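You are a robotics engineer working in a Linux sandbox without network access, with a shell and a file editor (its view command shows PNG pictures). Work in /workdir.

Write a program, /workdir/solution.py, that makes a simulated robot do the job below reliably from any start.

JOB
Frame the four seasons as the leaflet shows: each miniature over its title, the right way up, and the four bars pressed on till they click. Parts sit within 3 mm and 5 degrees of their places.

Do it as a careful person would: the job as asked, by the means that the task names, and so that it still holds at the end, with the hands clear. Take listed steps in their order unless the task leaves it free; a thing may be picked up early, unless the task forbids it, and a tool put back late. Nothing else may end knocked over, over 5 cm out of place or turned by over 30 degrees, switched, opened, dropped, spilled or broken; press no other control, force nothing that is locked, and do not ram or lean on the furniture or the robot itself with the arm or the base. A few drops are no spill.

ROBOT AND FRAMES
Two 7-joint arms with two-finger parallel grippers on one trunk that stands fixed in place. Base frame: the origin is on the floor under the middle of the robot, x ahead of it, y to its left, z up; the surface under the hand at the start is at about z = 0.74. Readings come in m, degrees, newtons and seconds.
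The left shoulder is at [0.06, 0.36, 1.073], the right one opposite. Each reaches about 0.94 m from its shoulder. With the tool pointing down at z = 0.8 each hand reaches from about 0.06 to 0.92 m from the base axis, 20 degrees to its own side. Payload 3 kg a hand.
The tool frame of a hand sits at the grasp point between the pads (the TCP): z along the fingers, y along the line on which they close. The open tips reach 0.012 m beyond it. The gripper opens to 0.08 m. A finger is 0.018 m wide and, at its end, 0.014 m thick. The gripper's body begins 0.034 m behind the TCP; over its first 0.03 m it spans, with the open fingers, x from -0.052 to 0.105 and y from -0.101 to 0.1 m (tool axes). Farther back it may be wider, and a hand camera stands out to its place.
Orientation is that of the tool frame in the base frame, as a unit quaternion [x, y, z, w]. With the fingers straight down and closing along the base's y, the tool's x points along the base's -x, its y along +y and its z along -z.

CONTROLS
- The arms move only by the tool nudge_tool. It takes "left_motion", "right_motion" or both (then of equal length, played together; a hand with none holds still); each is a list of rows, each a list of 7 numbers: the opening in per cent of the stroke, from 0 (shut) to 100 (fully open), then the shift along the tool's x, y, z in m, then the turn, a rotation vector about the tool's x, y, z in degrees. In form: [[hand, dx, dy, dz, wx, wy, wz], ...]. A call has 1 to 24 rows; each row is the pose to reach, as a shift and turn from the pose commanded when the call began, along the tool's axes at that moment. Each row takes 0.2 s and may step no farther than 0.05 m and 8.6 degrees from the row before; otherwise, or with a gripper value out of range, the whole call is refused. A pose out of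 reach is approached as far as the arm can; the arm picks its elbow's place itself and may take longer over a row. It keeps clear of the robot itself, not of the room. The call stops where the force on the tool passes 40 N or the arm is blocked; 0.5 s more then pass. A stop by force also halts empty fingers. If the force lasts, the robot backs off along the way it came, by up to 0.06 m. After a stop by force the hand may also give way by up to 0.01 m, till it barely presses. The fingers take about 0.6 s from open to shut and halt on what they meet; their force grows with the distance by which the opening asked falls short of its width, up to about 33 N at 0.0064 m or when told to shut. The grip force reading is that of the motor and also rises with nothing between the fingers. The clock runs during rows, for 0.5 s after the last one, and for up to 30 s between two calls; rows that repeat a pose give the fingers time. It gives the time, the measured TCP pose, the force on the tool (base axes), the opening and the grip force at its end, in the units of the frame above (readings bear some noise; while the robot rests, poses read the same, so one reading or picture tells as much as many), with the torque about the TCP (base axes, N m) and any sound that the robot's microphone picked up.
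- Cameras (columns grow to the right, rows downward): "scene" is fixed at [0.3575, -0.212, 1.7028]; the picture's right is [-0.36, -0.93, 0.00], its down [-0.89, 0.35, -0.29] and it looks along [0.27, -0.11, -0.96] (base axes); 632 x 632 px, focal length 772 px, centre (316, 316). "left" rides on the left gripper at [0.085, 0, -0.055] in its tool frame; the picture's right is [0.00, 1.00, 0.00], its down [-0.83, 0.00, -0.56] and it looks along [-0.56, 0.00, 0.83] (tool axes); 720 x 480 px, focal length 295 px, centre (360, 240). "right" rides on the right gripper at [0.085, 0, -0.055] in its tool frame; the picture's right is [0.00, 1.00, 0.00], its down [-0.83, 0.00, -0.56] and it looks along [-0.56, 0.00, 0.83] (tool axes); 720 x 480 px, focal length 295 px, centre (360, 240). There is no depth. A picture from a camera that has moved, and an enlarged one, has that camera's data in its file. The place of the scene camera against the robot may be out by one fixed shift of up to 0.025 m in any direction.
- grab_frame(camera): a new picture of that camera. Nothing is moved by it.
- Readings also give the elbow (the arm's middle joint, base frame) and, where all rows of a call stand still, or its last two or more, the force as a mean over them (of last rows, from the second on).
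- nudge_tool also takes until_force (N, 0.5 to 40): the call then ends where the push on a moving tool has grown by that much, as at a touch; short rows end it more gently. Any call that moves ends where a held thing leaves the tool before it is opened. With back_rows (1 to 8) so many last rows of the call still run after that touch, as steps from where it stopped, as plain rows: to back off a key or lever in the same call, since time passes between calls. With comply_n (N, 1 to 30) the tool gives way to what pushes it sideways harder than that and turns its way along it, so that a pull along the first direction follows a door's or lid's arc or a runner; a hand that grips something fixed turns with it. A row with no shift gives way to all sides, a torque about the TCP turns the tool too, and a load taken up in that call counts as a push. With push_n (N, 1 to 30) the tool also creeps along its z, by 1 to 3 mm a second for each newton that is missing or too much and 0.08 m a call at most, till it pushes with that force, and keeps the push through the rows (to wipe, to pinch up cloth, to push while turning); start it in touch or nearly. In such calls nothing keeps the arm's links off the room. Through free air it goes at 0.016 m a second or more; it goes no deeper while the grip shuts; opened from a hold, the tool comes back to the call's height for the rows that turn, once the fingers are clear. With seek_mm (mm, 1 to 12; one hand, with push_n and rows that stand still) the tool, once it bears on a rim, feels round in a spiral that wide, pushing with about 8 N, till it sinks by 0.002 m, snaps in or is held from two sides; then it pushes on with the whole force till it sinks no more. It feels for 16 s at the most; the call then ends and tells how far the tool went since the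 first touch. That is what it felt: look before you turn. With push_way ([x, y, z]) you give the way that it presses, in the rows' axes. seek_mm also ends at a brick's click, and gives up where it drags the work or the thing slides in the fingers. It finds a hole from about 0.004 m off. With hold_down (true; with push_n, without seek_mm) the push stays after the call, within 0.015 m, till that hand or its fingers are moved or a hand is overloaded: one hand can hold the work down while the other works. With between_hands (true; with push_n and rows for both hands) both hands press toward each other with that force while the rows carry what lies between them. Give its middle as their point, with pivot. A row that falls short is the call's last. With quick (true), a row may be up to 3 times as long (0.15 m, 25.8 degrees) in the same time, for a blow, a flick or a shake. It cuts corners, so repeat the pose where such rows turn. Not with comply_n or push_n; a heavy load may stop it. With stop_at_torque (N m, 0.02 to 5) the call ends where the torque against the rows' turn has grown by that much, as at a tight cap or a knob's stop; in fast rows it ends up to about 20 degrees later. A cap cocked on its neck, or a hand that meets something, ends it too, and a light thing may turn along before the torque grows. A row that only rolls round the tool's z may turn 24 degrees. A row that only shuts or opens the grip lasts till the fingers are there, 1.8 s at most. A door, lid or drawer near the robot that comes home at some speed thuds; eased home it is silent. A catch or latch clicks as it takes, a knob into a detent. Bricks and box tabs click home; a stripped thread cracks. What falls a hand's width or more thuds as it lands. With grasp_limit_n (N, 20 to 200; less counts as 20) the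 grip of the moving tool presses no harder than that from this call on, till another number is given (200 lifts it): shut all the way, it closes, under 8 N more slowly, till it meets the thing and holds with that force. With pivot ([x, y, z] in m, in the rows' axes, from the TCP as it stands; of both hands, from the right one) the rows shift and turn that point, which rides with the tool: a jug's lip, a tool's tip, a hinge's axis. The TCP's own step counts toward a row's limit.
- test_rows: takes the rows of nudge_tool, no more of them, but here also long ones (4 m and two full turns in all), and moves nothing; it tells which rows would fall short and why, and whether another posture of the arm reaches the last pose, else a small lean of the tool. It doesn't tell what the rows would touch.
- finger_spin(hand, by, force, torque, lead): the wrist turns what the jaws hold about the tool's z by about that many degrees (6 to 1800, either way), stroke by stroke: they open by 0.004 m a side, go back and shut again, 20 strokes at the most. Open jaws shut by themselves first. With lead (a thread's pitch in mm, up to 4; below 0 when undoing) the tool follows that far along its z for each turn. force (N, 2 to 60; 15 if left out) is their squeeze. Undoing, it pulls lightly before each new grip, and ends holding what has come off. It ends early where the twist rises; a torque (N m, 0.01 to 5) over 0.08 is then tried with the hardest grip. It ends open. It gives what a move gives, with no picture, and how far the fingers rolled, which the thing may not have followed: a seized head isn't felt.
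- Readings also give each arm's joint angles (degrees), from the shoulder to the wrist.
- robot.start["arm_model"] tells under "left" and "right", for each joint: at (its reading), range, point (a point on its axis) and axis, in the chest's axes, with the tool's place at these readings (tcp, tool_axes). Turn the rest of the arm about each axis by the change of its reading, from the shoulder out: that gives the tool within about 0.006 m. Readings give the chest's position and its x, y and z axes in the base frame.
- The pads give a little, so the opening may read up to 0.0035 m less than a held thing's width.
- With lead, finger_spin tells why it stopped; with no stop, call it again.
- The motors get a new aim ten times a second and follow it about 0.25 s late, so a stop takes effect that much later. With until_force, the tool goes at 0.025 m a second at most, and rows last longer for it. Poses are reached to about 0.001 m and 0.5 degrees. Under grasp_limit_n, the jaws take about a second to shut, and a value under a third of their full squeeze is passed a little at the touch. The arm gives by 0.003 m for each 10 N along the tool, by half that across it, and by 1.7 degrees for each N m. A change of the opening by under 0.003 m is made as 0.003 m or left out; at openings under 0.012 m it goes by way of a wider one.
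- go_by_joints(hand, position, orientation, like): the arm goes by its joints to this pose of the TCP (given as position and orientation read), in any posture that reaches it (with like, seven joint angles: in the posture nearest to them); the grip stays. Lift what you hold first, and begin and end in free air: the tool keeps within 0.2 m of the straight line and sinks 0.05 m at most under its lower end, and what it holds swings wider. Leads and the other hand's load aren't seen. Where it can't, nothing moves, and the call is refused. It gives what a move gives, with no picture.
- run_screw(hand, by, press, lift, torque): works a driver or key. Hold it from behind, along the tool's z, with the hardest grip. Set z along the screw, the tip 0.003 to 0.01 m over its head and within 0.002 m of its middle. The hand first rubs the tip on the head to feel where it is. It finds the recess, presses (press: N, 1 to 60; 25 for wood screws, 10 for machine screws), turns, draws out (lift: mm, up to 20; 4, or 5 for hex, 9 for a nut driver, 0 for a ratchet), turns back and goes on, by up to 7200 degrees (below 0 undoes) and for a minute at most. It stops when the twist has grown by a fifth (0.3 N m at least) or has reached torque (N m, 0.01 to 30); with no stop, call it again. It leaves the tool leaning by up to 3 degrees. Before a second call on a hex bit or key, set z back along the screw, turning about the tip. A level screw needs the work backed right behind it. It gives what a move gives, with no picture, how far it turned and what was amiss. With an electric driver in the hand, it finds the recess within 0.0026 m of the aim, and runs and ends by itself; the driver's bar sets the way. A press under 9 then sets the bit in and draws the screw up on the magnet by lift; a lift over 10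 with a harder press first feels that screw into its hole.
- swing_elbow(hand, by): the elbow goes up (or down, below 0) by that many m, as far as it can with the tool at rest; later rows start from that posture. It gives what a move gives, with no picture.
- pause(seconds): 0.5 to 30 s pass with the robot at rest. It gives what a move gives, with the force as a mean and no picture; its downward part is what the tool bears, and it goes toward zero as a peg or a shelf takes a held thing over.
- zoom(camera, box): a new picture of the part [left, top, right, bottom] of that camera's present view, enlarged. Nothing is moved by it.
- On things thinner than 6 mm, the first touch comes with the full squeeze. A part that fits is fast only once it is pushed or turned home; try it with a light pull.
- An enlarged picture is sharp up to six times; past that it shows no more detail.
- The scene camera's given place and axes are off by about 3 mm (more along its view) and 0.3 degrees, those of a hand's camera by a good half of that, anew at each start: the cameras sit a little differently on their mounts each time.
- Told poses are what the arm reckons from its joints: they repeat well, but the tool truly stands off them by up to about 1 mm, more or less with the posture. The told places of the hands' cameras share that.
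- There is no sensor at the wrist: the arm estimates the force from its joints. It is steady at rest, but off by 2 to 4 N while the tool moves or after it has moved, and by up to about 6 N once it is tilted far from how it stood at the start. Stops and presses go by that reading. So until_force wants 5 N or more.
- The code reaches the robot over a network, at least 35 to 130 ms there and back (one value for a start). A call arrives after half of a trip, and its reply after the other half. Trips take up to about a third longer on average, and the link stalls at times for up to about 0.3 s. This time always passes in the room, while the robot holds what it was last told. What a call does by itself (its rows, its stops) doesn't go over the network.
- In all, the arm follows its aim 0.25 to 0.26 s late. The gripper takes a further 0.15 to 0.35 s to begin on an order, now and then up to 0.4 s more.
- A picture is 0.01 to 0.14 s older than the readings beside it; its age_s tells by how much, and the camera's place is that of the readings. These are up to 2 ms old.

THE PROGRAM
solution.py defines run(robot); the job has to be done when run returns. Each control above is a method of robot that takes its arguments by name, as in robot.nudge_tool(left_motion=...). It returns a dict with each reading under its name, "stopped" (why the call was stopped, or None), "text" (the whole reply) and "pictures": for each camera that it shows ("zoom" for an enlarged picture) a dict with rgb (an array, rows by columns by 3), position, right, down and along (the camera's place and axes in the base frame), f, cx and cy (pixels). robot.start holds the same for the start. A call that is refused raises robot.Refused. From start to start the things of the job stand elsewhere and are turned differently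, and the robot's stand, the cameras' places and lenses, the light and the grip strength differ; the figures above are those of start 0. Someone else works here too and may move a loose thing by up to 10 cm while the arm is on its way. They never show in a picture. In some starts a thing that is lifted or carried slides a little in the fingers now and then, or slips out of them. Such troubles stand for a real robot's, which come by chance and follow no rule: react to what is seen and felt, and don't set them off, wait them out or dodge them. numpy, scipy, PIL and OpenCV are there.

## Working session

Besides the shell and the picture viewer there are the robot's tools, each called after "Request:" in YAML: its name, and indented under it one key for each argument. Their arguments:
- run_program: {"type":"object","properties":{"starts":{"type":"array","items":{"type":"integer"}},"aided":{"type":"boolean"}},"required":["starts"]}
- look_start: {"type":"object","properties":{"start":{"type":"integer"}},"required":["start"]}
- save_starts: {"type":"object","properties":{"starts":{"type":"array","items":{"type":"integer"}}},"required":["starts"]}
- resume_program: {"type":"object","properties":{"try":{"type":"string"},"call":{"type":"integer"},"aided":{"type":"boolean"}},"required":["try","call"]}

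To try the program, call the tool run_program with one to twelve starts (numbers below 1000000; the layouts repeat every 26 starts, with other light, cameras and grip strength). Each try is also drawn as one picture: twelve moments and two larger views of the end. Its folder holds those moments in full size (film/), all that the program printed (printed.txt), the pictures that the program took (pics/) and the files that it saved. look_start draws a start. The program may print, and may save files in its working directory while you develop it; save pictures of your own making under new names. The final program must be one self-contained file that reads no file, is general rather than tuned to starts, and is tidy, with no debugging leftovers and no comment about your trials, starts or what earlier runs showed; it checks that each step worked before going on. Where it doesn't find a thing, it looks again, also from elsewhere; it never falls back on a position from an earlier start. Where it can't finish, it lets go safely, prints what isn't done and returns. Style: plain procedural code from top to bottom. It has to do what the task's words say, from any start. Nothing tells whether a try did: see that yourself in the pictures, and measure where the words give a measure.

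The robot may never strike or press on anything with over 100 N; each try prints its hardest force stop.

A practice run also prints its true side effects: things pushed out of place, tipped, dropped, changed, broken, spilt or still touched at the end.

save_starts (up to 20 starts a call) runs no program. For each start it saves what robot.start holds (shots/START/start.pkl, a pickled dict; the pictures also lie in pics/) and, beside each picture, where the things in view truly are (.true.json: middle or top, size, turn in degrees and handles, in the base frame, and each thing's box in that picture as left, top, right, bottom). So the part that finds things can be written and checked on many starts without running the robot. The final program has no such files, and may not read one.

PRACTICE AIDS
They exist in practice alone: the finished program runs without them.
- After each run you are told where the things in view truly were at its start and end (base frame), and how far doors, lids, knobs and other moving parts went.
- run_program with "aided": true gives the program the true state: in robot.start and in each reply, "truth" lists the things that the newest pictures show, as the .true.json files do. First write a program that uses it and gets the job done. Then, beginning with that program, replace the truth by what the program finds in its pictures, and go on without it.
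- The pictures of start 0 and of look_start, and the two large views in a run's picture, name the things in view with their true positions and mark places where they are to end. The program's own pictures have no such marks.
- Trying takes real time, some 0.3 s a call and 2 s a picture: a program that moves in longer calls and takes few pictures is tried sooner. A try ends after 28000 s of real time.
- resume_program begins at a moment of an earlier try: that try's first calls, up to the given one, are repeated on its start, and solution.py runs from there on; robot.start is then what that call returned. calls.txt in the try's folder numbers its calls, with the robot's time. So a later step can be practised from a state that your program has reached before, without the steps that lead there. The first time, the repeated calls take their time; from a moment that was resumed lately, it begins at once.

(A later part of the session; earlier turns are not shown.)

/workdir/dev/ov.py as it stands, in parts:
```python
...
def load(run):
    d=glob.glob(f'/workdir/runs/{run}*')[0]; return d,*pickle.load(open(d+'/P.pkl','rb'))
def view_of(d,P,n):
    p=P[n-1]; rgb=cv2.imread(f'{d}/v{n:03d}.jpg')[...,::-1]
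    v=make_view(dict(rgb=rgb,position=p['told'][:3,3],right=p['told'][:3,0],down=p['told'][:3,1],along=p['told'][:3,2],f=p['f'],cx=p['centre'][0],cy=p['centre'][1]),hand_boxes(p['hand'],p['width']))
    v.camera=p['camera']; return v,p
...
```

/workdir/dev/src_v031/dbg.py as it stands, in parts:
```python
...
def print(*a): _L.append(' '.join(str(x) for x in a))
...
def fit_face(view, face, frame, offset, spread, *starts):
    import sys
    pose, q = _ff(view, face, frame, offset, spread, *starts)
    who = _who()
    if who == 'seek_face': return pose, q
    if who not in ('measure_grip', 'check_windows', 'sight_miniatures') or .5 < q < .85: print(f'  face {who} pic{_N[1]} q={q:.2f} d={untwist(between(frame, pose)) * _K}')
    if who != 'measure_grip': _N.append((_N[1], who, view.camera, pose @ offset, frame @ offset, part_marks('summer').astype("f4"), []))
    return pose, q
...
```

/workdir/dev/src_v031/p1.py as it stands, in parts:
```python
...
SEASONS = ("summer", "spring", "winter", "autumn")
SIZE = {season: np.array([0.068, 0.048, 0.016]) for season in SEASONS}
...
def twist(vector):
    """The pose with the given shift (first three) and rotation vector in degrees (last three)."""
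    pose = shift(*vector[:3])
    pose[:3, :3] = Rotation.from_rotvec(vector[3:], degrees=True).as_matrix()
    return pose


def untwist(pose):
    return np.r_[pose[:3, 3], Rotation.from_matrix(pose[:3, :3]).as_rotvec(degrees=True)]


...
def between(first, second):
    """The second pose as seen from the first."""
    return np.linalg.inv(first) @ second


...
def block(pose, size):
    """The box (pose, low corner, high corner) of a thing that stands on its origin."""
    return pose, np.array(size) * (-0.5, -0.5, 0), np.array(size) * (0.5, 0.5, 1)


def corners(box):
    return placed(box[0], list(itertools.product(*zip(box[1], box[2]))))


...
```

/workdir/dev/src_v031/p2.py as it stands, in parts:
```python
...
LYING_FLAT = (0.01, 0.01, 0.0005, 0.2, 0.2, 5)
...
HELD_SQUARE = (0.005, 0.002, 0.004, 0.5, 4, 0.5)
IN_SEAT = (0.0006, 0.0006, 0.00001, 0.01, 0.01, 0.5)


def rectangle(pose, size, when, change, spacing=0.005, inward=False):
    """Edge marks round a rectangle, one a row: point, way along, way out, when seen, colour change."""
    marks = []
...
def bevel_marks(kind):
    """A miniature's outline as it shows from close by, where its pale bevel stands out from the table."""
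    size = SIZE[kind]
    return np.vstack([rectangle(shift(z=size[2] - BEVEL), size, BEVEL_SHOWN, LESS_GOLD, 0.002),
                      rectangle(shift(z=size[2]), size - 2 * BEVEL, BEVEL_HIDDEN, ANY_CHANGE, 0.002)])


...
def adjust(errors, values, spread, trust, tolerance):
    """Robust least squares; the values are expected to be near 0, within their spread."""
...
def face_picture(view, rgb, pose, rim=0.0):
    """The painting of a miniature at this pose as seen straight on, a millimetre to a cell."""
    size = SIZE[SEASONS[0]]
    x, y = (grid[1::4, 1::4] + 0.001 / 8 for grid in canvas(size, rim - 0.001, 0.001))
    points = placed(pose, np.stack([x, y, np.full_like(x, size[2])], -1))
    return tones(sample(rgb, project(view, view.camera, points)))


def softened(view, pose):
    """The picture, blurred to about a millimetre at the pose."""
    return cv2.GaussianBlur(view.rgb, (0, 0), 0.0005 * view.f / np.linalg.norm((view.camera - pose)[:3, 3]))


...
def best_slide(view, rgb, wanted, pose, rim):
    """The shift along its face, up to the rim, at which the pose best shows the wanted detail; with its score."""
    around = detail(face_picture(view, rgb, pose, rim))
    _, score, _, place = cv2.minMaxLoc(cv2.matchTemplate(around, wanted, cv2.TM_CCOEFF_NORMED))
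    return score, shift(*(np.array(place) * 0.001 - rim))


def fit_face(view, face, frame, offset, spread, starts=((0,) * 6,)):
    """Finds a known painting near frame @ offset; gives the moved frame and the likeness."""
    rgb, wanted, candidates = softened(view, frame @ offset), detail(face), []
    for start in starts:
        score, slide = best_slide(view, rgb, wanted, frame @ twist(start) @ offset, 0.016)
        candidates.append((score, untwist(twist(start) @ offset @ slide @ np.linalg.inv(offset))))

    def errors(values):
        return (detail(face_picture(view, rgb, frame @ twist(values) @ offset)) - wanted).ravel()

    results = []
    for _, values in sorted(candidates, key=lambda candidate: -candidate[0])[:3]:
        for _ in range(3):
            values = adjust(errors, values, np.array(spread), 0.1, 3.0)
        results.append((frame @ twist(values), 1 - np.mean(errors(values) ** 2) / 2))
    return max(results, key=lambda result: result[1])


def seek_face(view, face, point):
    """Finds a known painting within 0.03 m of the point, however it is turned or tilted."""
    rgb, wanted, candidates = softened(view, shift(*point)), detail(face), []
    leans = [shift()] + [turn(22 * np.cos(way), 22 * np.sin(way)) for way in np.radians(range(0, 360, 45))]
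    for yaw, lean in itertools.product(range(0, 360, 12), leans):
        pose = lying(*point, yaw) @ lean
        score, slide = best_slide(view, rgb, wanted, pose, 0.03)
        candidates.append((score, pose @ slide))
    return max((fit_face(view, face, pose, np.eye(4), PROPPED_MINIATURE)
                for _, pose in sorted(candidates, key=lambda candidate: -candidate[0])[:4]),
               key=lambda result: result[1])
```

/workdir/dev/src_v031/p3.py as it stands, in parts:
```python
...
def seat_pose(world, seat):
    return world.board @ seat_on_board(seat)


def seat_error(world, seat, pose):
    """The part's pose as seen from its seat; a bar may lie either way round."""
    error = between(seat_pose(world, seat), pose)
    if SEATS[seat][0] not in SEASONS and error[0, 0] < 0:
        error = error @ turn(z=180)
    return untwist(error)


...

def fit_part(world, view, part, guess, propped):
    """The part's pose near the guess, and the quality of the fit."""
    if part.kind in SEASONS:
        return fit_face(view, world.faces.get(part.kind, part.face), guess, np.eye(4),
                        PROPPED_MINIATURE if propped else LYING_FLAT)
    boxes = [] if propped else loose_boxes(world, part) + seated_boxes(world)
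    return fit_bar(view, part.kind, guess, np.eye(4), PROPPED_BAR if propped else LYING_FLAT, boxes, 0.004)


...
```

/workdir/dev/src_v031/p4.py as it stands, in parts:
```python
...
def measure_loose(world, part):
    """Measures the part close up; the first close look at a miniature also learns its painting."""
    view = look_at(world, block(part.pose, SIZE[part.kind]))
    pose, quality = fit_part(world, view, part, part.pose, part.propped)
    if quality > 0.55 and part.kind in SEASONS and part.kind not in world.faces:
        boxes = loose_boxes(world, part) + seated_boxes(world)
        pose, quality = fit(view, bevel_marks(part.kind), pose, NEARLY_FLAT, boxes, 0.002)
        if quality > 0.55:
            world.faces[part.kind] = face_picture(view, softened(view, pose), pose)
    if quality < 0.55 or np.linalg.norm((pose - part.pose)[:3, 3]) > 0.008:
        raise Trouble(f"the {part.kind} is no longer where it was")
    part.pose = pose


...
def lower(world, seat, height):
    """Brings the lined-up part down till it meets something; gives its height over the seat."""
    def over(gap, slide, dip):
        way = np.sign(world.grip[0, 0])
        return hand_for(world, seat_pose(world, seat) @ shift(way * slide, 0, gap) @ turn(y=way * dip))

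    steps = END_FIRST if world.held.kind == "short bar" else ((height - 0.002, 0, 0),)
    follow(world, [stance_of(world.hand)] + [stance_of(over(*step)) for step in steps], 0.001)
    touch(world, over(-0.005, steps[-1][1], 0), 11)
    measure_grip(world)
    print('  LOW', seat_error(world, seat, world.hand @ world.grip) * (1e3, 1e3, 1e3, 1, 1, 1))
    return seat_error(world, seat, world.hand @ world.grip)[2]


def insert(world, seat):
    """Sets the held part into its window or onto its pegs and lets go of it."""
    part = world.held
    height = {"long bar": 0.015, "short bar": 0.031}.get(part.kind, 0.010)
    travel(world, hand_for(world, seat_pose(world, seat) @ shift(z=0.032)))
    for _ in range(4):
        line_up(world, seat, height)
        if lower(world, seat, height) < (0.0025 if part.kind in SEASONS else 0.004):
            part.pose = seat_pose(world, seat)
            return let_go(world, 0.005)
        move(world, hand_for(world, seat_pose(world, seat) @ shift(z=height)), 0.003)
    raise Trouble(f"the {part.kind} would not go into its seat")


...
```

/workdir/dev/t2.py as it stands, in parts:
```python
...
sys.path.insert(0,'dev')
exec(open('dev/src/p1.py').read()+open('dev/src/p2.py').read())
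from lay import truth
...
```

View /workdir/dev/a.png

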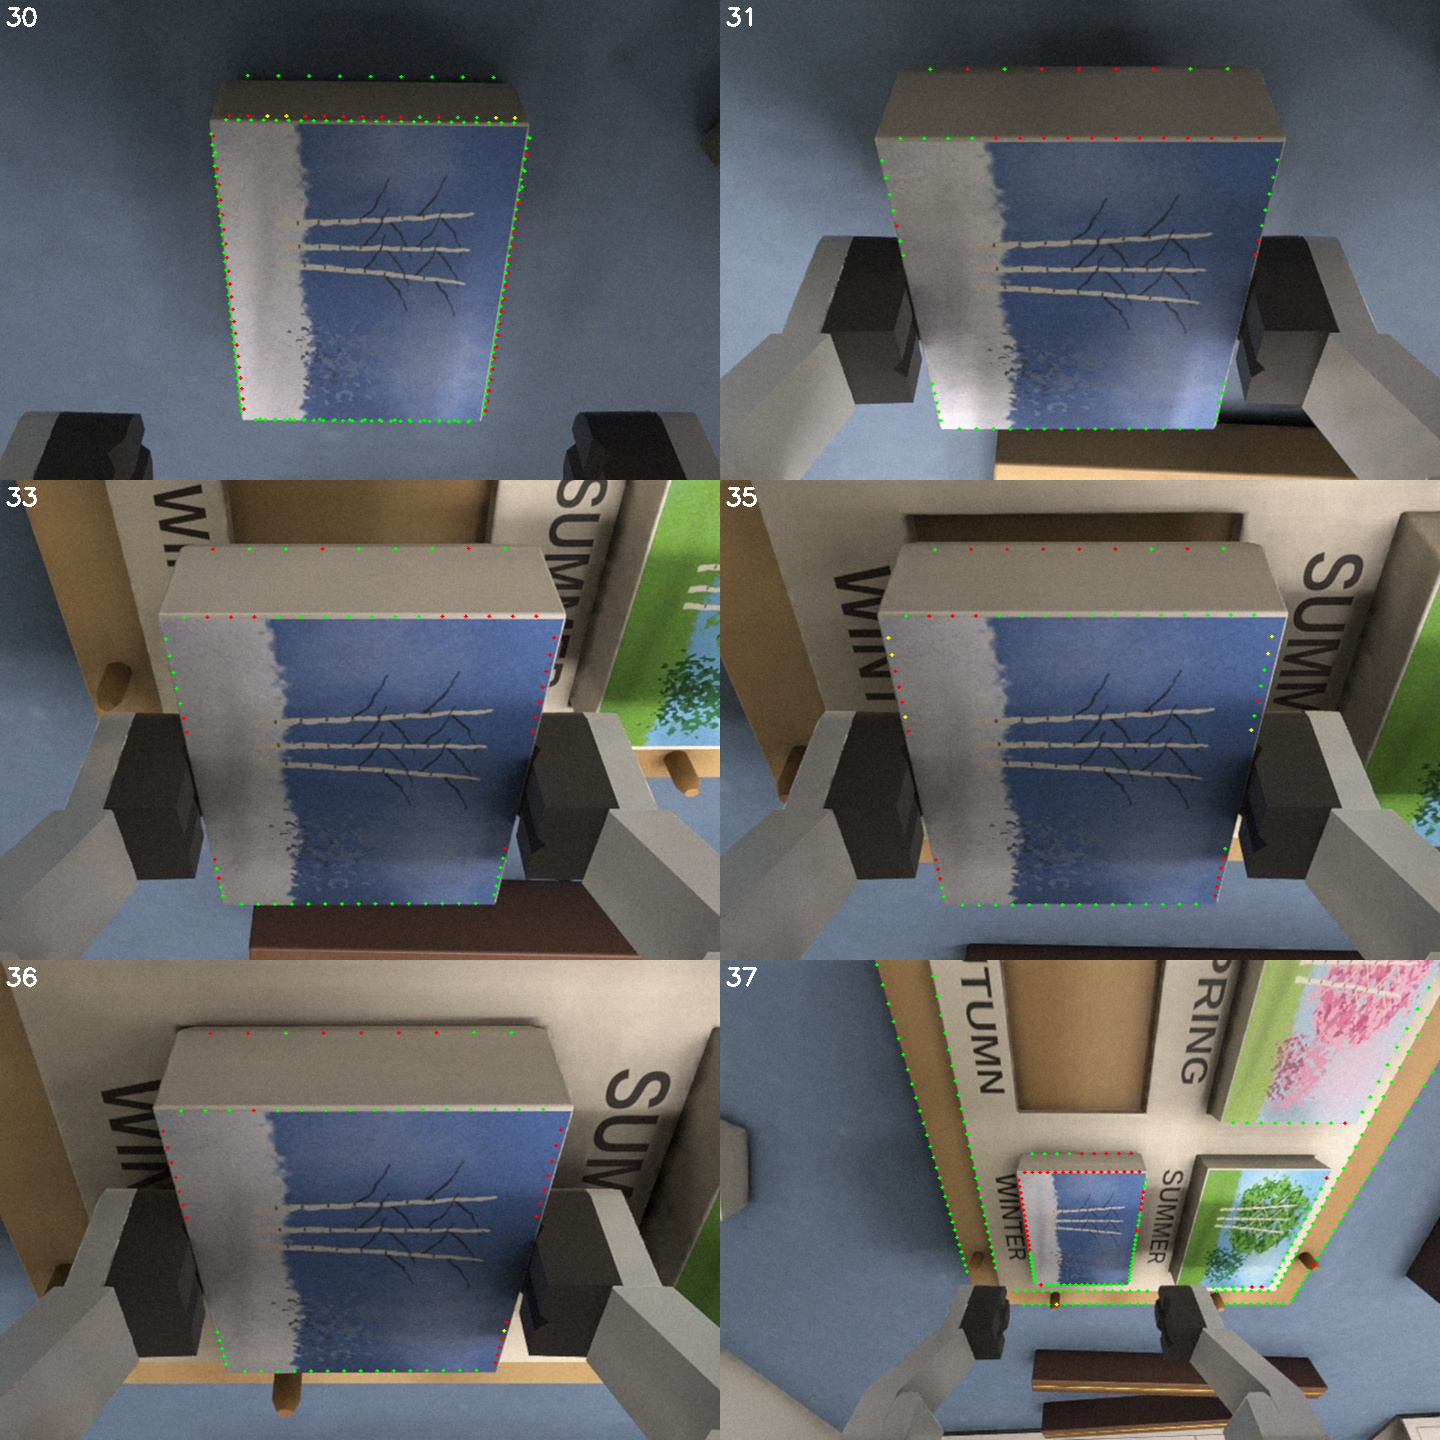

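```bash
cd /workdir; cat > dev/t24.py <<'EOF'
import sys,pickle,glob
exec(open('/workdir/dev/ov.py').read().split("if __name__")[0])
# gather: for every upright pick of a miniature, learnt picture + in-hand pictures before the first touch
cases=[]
for d in sorted(glob.glob('/workdir/runs/03[01]_*')):
    P,F=pickle.load(open(d+'/P.pkl','rb'))
    learnt={}; cur=None
    log=open(d+'/log.txt').read()
    for k,who,cam,pose,guess,marks,boxes in F:
        p=P[k-1]
        if who=='measure_loose':
            kinds=[kk for kk,pp in p['loose'] if np.linalg.norm(pp[:3,3]-pose[:3,3])<.012]
            cur=None
            if kinds and kinds[0] in SEASONS:
                if len(marks)==len(bevel_marks('summer')) and kinds[0] not in learnt: learnt[kinds[0]]=(k,pose)
                if kinds[0] in learnt and abs(p['hand'][2,2])>.999:
                    if cases and cases[-1]['d']==d and cases[-1]['k']==k: cases.pop()
                    cur=dict(d=d,kind=kinds[0],learn=learnt[kinds[0]],k=k,pics=[]); cases.append(cur)
        elif who=='grip' and cur is not None and len(cur['pics'])<3:
            if not cur['pics']: cur['nominal']=p['grip']
            cur['pics'].append(k)
cases=[c for c in cases if len(c['pics'])==3]
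print(len(cases))
out=[]
for c in cases:
    d=c['d']; P,F=pickle.load(open(d+'/P.pkl','rb'))
    v,p=view_of(d,P,c['learn'][0]); c['lv']=v; c['views']=[view_of(d,P,k) for k in c['pics']]
    for w in [v]+[a for a,b in c['views']]: w.slopes=None; w.rgb=w.rgb.astype('u1'); w.screen=None
pickle.dump(cases,open('/tmp/cases.pkl','wb'))
EOF
python dev/t24.py
cat > dev/t25.py <<'EOF'
import sys,pickle
exec(open('/workdir/dev/ov.py').read().split("if __name__")[0])
cases=pickle.load(open('/tmp/cases.pkl','rb'))
def mk(s1,s2,loc=0,floor=.3):
    def detail(face):
        p=cv2.GaussianBlur(face,(0,0),s1)-cv2.GaussianBlur(face,(0,0),s2)
        if loc:
            p=p/(np.sqrt(cv2.GaussianBlur((p**2).mean(-1),(0,0),loc))[...,None]+floor*p.std()+1e-6)
        return p/(p.std()+1e-6)
    return detail
variants={'base':mk(.7,5),'fine':mk(.7,2),'loc':mk(.7,5,4),'fineloc':mk(.7,2,4),'fineloc1':mk(.7,2,4,1)}
for name in sys.argv[1:] or variants:
    detail=variants[name]; res={k:[] for k in SEASONS}
    for c in cases:
        v=c['lv']; v.rgb=v.rgb.astype('f4'); face=face_picture(v,softened(v,c['learn'][1]),c['learn'][1])
        row=[]
        for v,p in c['views']:
            v.rgb=v.rgb.astype('f4'); grip=c['nominal']
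            for _ in range(3):
                fr,q=fit_face(v,face,p['hand'],grip,HELD_SQUARE); grip=between(p['hand'],fr)@grip
            row.append(np.r_[untwist(grip@np.linalg.inv(c['nominal']))*(1e3,1e3,1e3,1,1,1),q])
        res[c['kind']].append(row)
    print(name)
    for k,r in res.items():
        r=np.array(r); print(f' {k} n={len(r)} med x,z,pitch',np.median(r[:,:,[0,2,4]],axis=(0,1)),'p85|x|',np.quantile(abs(r[:,:,0]),.85).round(2),'spread x',np.quantile(np.ptp(r[:,:,0],axis=1),[.5,.85]),'q',np.quantile(r[:,:,6],[0.02,.5]))
EOF
time python dev/t25.py
```

```text
63
base
 summer n=15 med x,z,pitch [ 0.13 -0.18  0.06] p85|x| 0.63 spread x [0.17 0.37] q [0.92 0.98]
 spring n=15 med x,z,pitch [-0.05 -0.22 -0.07] p85|x| 0.56 spread x [0.2  0.39] q [0.89 0.94]
 winter n=18 med x,z,pitch [-1.19  0.57 -0.29] p85|x| 1.88 spread x [0.68 1.23] q [0.87 0.92]
 autumn n=15 med x,z,pitch [ 0.02 -0.14  0.05] p85|x| 0.57 spread x [0.14 0.31] q [0.94 0.98]
fine
 summer n=15 med x,z,pitch [ 0.2  -0.29  0.08] p85|x| 0.68 spread x [0.1  0.14] q [0.93 0.98]
 spring n=15 med x,z,pitch [ 0.2  -0.36  0.04] p85|x| 0.55 spread x [0.11 0.14] q [0.87 0.96]
 winter n=18 med x,z,pitch [-0.18 -0.1   0.07] p85|x| 0.73 spread x [0.26 0.7 ] q [0.91 0.96]
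 autumn n=15 med x,z,pitch [ 0.05 -0.17  0.02] p85|x| 0.35 spread x [0.11 0.15] q [0.94 0.98]
loc
 summer n=15 med x,z,pitch [ 0.09 -0.19  0.06] p85|x| 0.6 spread x [0.15 0.41] q [0.91 0.96]
 spring n=15 med x,z,pitch [ 0.1  -0.2  -0.06] p85|x| 0.68 spread x [0.21 0.42] q [0.88 0.92]
 winter n=18 med x,z,pitch [-0.55  0.13 -0.02] p85|x| 1.31 spread x [0.55 1.  ] q [0.78 0.88]
 autumn n=15 med x,z,pitch [-0.02 -0.03 -0.02] p85|x| 0.62 spread x [0.16 0.44] q [0.92 0.97]
fineloc
 summer n=15 med x,z,pitch [ 0.23 -0.28  0.13] p85|x| 0.65 spread x [0.14 0.2 ] q [0.92 0.97]
 spring n=15 med x,z,pitch [ 0.29 -0.36  0.06] p85|x| 0.79 spread x [0.13 0.24] q [0.84 0.93]
 winter n=18 med x,z,pitch [-0.05 -0.15  0.16] p85|x| 0.62 spread x [0.31 0.66] q [0.85 0.89]
 autumn n=15 med x,z,pitch [ 0.06 -0.12  0.06] p85|x| 0.36 spread x [0.11 0.18] q [0.91 0.97]
fineloc1
 summer n=15 med x,z,pitch [ 0.21 -0.27  0.12] p85|x| 0.65 spread x [0.13 0.19] q [0.93 0.98]
 spring n=15 med x,z,pitch [ 0.24 -0.34  0.06] p85|x| 0.57 spread x [0.1  0.17] q [0.86 0.95]
 winter n=18 med x,z,pitch [-0.1  -0.11  0.14] p85|x| 0.7 spread x [0.34 0.64] q [0.88 0.93]
 autumn n=15 med x,z,pitch [ 0.05 -0.14  0.04] p85|x| 0.36 spread x [0.1  0.16] q [0.93 0.98]
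real	4m51.116s
user	4m49.732s
sys	0m0.838s
```

```bash
cd /workdir; sed -i "s/^variants=.*/variants={'base':mk(.7,5),'fine':mk(.7,2),'f15':mk(.7,1.4),'f5':mk(.5,1.5),'f3':mk(.4,1.0)}\ncases=[c for c in cases if c['kind']=='winter']/; s/for k,r in res.items():/for k,r in [('winter',res['winter'])]:/" dev/t25.py; time python dev/t25.py fine f15 f5 f3
```

```text
fine
 winter n=18 med x,z,pitch [-0.18 -0.1   0.07] p85|x| 0.73 spread x [0.26 0.7 ] q [0.91 0.96]
f15
 winter n=18 med x,z,pitch [ 0.   -0.18  0.12] p85|x| 0.57 spread x [0.28 0.68] q [0.92 0.96]
f5
 winter n=18 med x,z,pitch [ 0.06 -0.17  0.15] p85|x| 0.62 spread x [0.19 0.6 ] q [0.91 0.96]
f3
 winter n=18 med x,z,pitch [ 0.19 -0.22  0.17] p85|x| 0.69 spread x [0.17 0.5 ] q [0.89 0.95]
real	0m55.700s
user	0m55.401s
sys	0m0.287s
```

```bash
cd /workdir; python - <<'EOF'
import re
p='dev/src/p2.py'; s=open(p).read()
s=s.replace('''def detail(face):
    """The pattern of a face without its shading, scaled to unit contrast."""
    pattern = cv2.GaussianBlur(face, (0, 0), 0.7) - cv2.GaussianBlur(face, (0, 0), 5)
    return pattern / (pattern.std() + 1e-6)
''','''def detail(face, band=COARSE):
    """The pattern of a face without its shading, scaled to unit contrast."""
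    pattern = cv2.GaussianBlur(face, (0, 0), band[0]) - cv2.GaussianBlur(face, (0, 0), band[1])
    return pattern / (pattern.std() + 1e-6)
''')
old=s[s.index('def fit_face('):s.index('def seek_face(')]
new='''def fit_face(view, face, frame, offset, spread, starts=((0,) * 6,)):
    """Finds a known painting near frame @ offset; gives the moved frame and the likeness."""
    rgb, wanted = softened(view, frame @ offset), {band: detail(face, band) for band in (COARSE, FINE)}
    candidates = []
    for start in starts:
        score, slide = best_slide(view, rgb, wanted[COARSE], frame @ twist(start) @ offset, 0.016)
        candidates.append((score, untwist(twist(start) @ offset @ slide @ np.linalg.inv(offset))))

    def errors(band, values):
        return (detail(face_picture(view, rgb, frame @ twist(values) @ offset), band) - wanted[band]).ravel()

    def refined(band, values):
        for _ in range(2):
            values = adjust(functools.partial(errors, band), values, np.array(spread), 0.1, 3.0)
        return values

    def likeness(values):
        return 1 - np.mean(errors(COARSE, values) ** 2) / 2

    candidates = sorted(candidates, key=lambda candidate: -candidate[0])[:3]
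    values = refined(FINE, max((refined(COARSE, values) for _, values in candidates), key=likeness))
    return frame @ twist(values), likeness(values)


'''
s=s.replace(old,new)
s=s.replace('''IN_SEAT = (0.0006, 0.0006, 0.00001, 0.01, 0.01, 0.5)
''','''IN_SEAT = (0.0006, 0.0006, 0.00001, 0.01, 0.01, 0.5)

# The sizes of detail, in mm, by which a painting is first found and then located exactly.
COARSE, FINE = (0.7, 5), (0.5, 1.5)
''')
open(p,'w').write(s)
p='dev/src/p3.py'; s=open(p).read()
s=s.replace("PROPPED_BAR if propped else LYING_FLAT, boxes, 0.004)","PROPPED_BAR if propped else LYING_FLAT, boxes, reach)")
s=s.replace("def fit_part(world, view, part, guess, propped):","def fit_part(world, view, part, guess, propped, reach=0.004):")
open(p,'w').write(s)
p='dev/src/p4.py'; s=open(p).read()
s=s.replace("pose, quality = fit_part(world, view, part, part.pose, part.propped)","pose, quality = fit_part(world, view, part, part.pose, part.propped, 0.008)")
s=s.replace("np.linalg.norm((pose - part.pose)[:3, 3]) > 0.008","np.linalg.norm((pose - part.pose)[:3, 3]) > 0.01")
s=s.replace('''gives its height over the seat."""''','''gives its highest lower corner over the seat."""''')
s=s.replace('''    return seat_error(world, seat, world.hand @ world.grip)[2]
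''','''    return corners(block(between(seat_pose(world, seat), world.hand @ world.grip), SIZE[world.held.kind]))[::2, 2].max()
''')
s=s.replace("< (0.0025 if part.kind in SEASONS else 0.004):","< (0.003 if part.kind in SEASONS else 0.006):")
open(p,'w').write(s)
EOF
python - <<'EOF'
import glob,re,numpy as np
# highest corner from logged LOW lines
rows=[]
for f in glob.glob('/workdir/runs/03[01]*/log.txt'):
    kind=None
    for l in open(f):
        m=re.match(r'  grip (\w+)',l)
        if m: kind=m.group(1)
        if l.startswith('  LOW'):
            v=np.array(l[l.index('[')+1:l.index(']')].split(),float)
            L,W={'long':(112,9),'short':(78.5,9)}.get(kind,(34,24))
            rows.append((kind if kind in('long','short') else 'mini',round(v[2]+L*abs(np.radians(v[4]))+W*abs(np.radians(v[3])),1)))
for k in ('mini','long','short'): print(k,sorted(r[1] for r in rows if r[0]==k)[-14:])
EOF
grep -n "^@\(382\|272\|394\) " -A4 /workdir/runs/030_start18/log.txt /workdir/runs/026_start5/log.txt | cut -c1-220
```

```text
mini [np.float64(1.3), np.float64(1.7), np.float64(2.1), np.float64(2.4), np.float64(2.5), np.float64(2.7), np.float64(3.2), np.float64(3.2), np.float64(3.4), np.float64(3.4), np.float64(3.9), np.float64(4.7), np.float64(4.9), np.float64(5.5)]
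long [np.float64(1.1), np.float64(1.2), np.float64(1.2), np.float64(1.2), np.float64(1.2), np.float64(1.2), np.float64(1.2), np.float64(1.3), np.float64(1.5), np.float64(2.0), np.float64(2.0), np.float64(2.3), np.float64(2.5), np.float64(2.6)]
short [np.float64(1.2), np.float64(1.2), np.float64(1.3), np.float64(1.3), np.float64(1.3), np.float64(1.5), np.float64(1.5), np.float64(1.5), np.float64(1.6), np.float64(1.6), np.float64(1.7), np.float64(1.8), np.float64(1.9), np.float64(6.6)]
/workdir/runs/030_start18/log.txt:196:@382 survey
/workdir/runs/030_start18/log.txt-197-survey [3.3s] board (0.641,-0.214,0.7402,-87) wall -0.532 foot 0.875 front 0.462 clutter 2923 sho(0.630,0.059,0.7402,3) sho(0.605,-0.023,0.7402,14)
/workdir/runs/030_start18/log.txt-198-next_move TROUBLE no long bar is in sight
/workdir/runs/030_start18/log.txt-199-Looking again: no long bar is in sight.
/workdir/runs/030_start18/log.txt-200-@389 survey
--
/workdir/runs/026_start5/log.txt:39:@272 survey
/workdir/runs/026_start5/log.txt-40-  tuck [ 24  16 -17  71   7 109   9] -> [ 28  16 -22  71   8 109   8] room 0.103 -> 0.107 z 1.240
/workdir/runs/026_start5/log.txt-41-  tuck [  18   50   -4   70  -14   54 -108] -> [  36   55  -32   70   14   54 -121] room 0.141 -> 0.195 z 0.897
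/workdir/runs/026_start5/log.txt-42-  bar triangulate pic14 q=0.99 d=[-0.35  0.02 -0.13 -0.01 -0.05  0.04]
/workdir/runs/026_start5/log.txt-43-inspect [2.2s] long bar found True sure True propped False (0.854,-0.214,0.7396,90) tilt 0.0 pic14
--
/workdir/runs/026_start5/log.txt:89:@394 survey
/workdir/runs/026_start5/log.txt-90-survey [2.8s] board (0.672,-0.229,0.7396,-90) wall -0.536 foot 0.899 front 0.344 clutter 3323 sho(0.712,-0.032,0.7396,-8) sho(0.682,-0.081,0.7396,-0)
/workdir/runs/026_start5/log.txt-91-next_move TROUBLE no long bar is in sight
/workdir/runs/026_start5/log.txt-92-Looking again: no long bar is in sight.
/workdir/runs/026_start5/log.txt-93-@401 survey
```

```bash
cd /workdir; cat > dev/t26.py <<'EOF'
import sys,pickle,glob
exec(open('/workdir/dev/ov.py').read().split("if __name__")[0])
for run in ('030_start18','026_start5'):
    d,P,F=load(run)
    print(run,[(n+1,np.round(p['hand'][:3,3],2).tolist()) for n,p in enumerate(P) if p['hand'][2,3]>1.15][-14:])
EOF
python dev/t26.py
```

```text
030_start18 [(27, [0.62, -0.24, 1.24]), (37, [0.62, -0.24, 1.24]), (46, [0.62, -0.24, 1.24]), (55, [0.62, -0.24, 1.24]), (64, [0.62, -0.24, 1.24]), (68, [0.62, -0.24, 1.24]), (73, [0.62, -0.24, 1.24]), (79, [0.52, -0.2, 1.24]), (85, [0.52, -0.2, 1.24]), (92, [0.66, -0.3, 1.2]), (93, [0.66, -0.3, 1.2]), (94, [0.62, -0.12, 1.22]), (96, [0.62, -0.12, 1.22]), (97, [0.62, -0.24, 1.24])]
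026_start5 [(10, [0.62, -0.24, 1.24]), (13, [0.62, -0.24, 1.24]), (18, [0.62, -0.24, 1.24]), (21, [0.62, -0.24, 1.24]), (26, [0.62, -0.24, 1.24]), (35, [0.62, -0.24, 1.24]), (36, [0.62, -0.24, 1.24]), (37, [0.52, -0.2, 1.24]), (38, [0.52, -0.2, 1.24]), (39, [0.66, -0.3, 1.2]), (40, [0.66, -0.3, 1.2]), (41, [0.62, -0.12, 1.22]), (42, [0.62, -0.12, 1.22]), (43, [0.62, -0.24, 1.24])]
```

```bash
cd /workdir; python - <<'EOF'
import cv2,numpy as np
ims=[cv2.imread(f'runs/{r}/v{n:03d}.jpg') for r,n in (('030_start18',73),('030_start18',92),('026_start5',13),('026_start5',35))]
cv2.imwrite('dev/a.png',np.vstack([np.hstack(ims[:2]),np.hstack(ims[2:])]))
EOF
```

```text
(no output)
```

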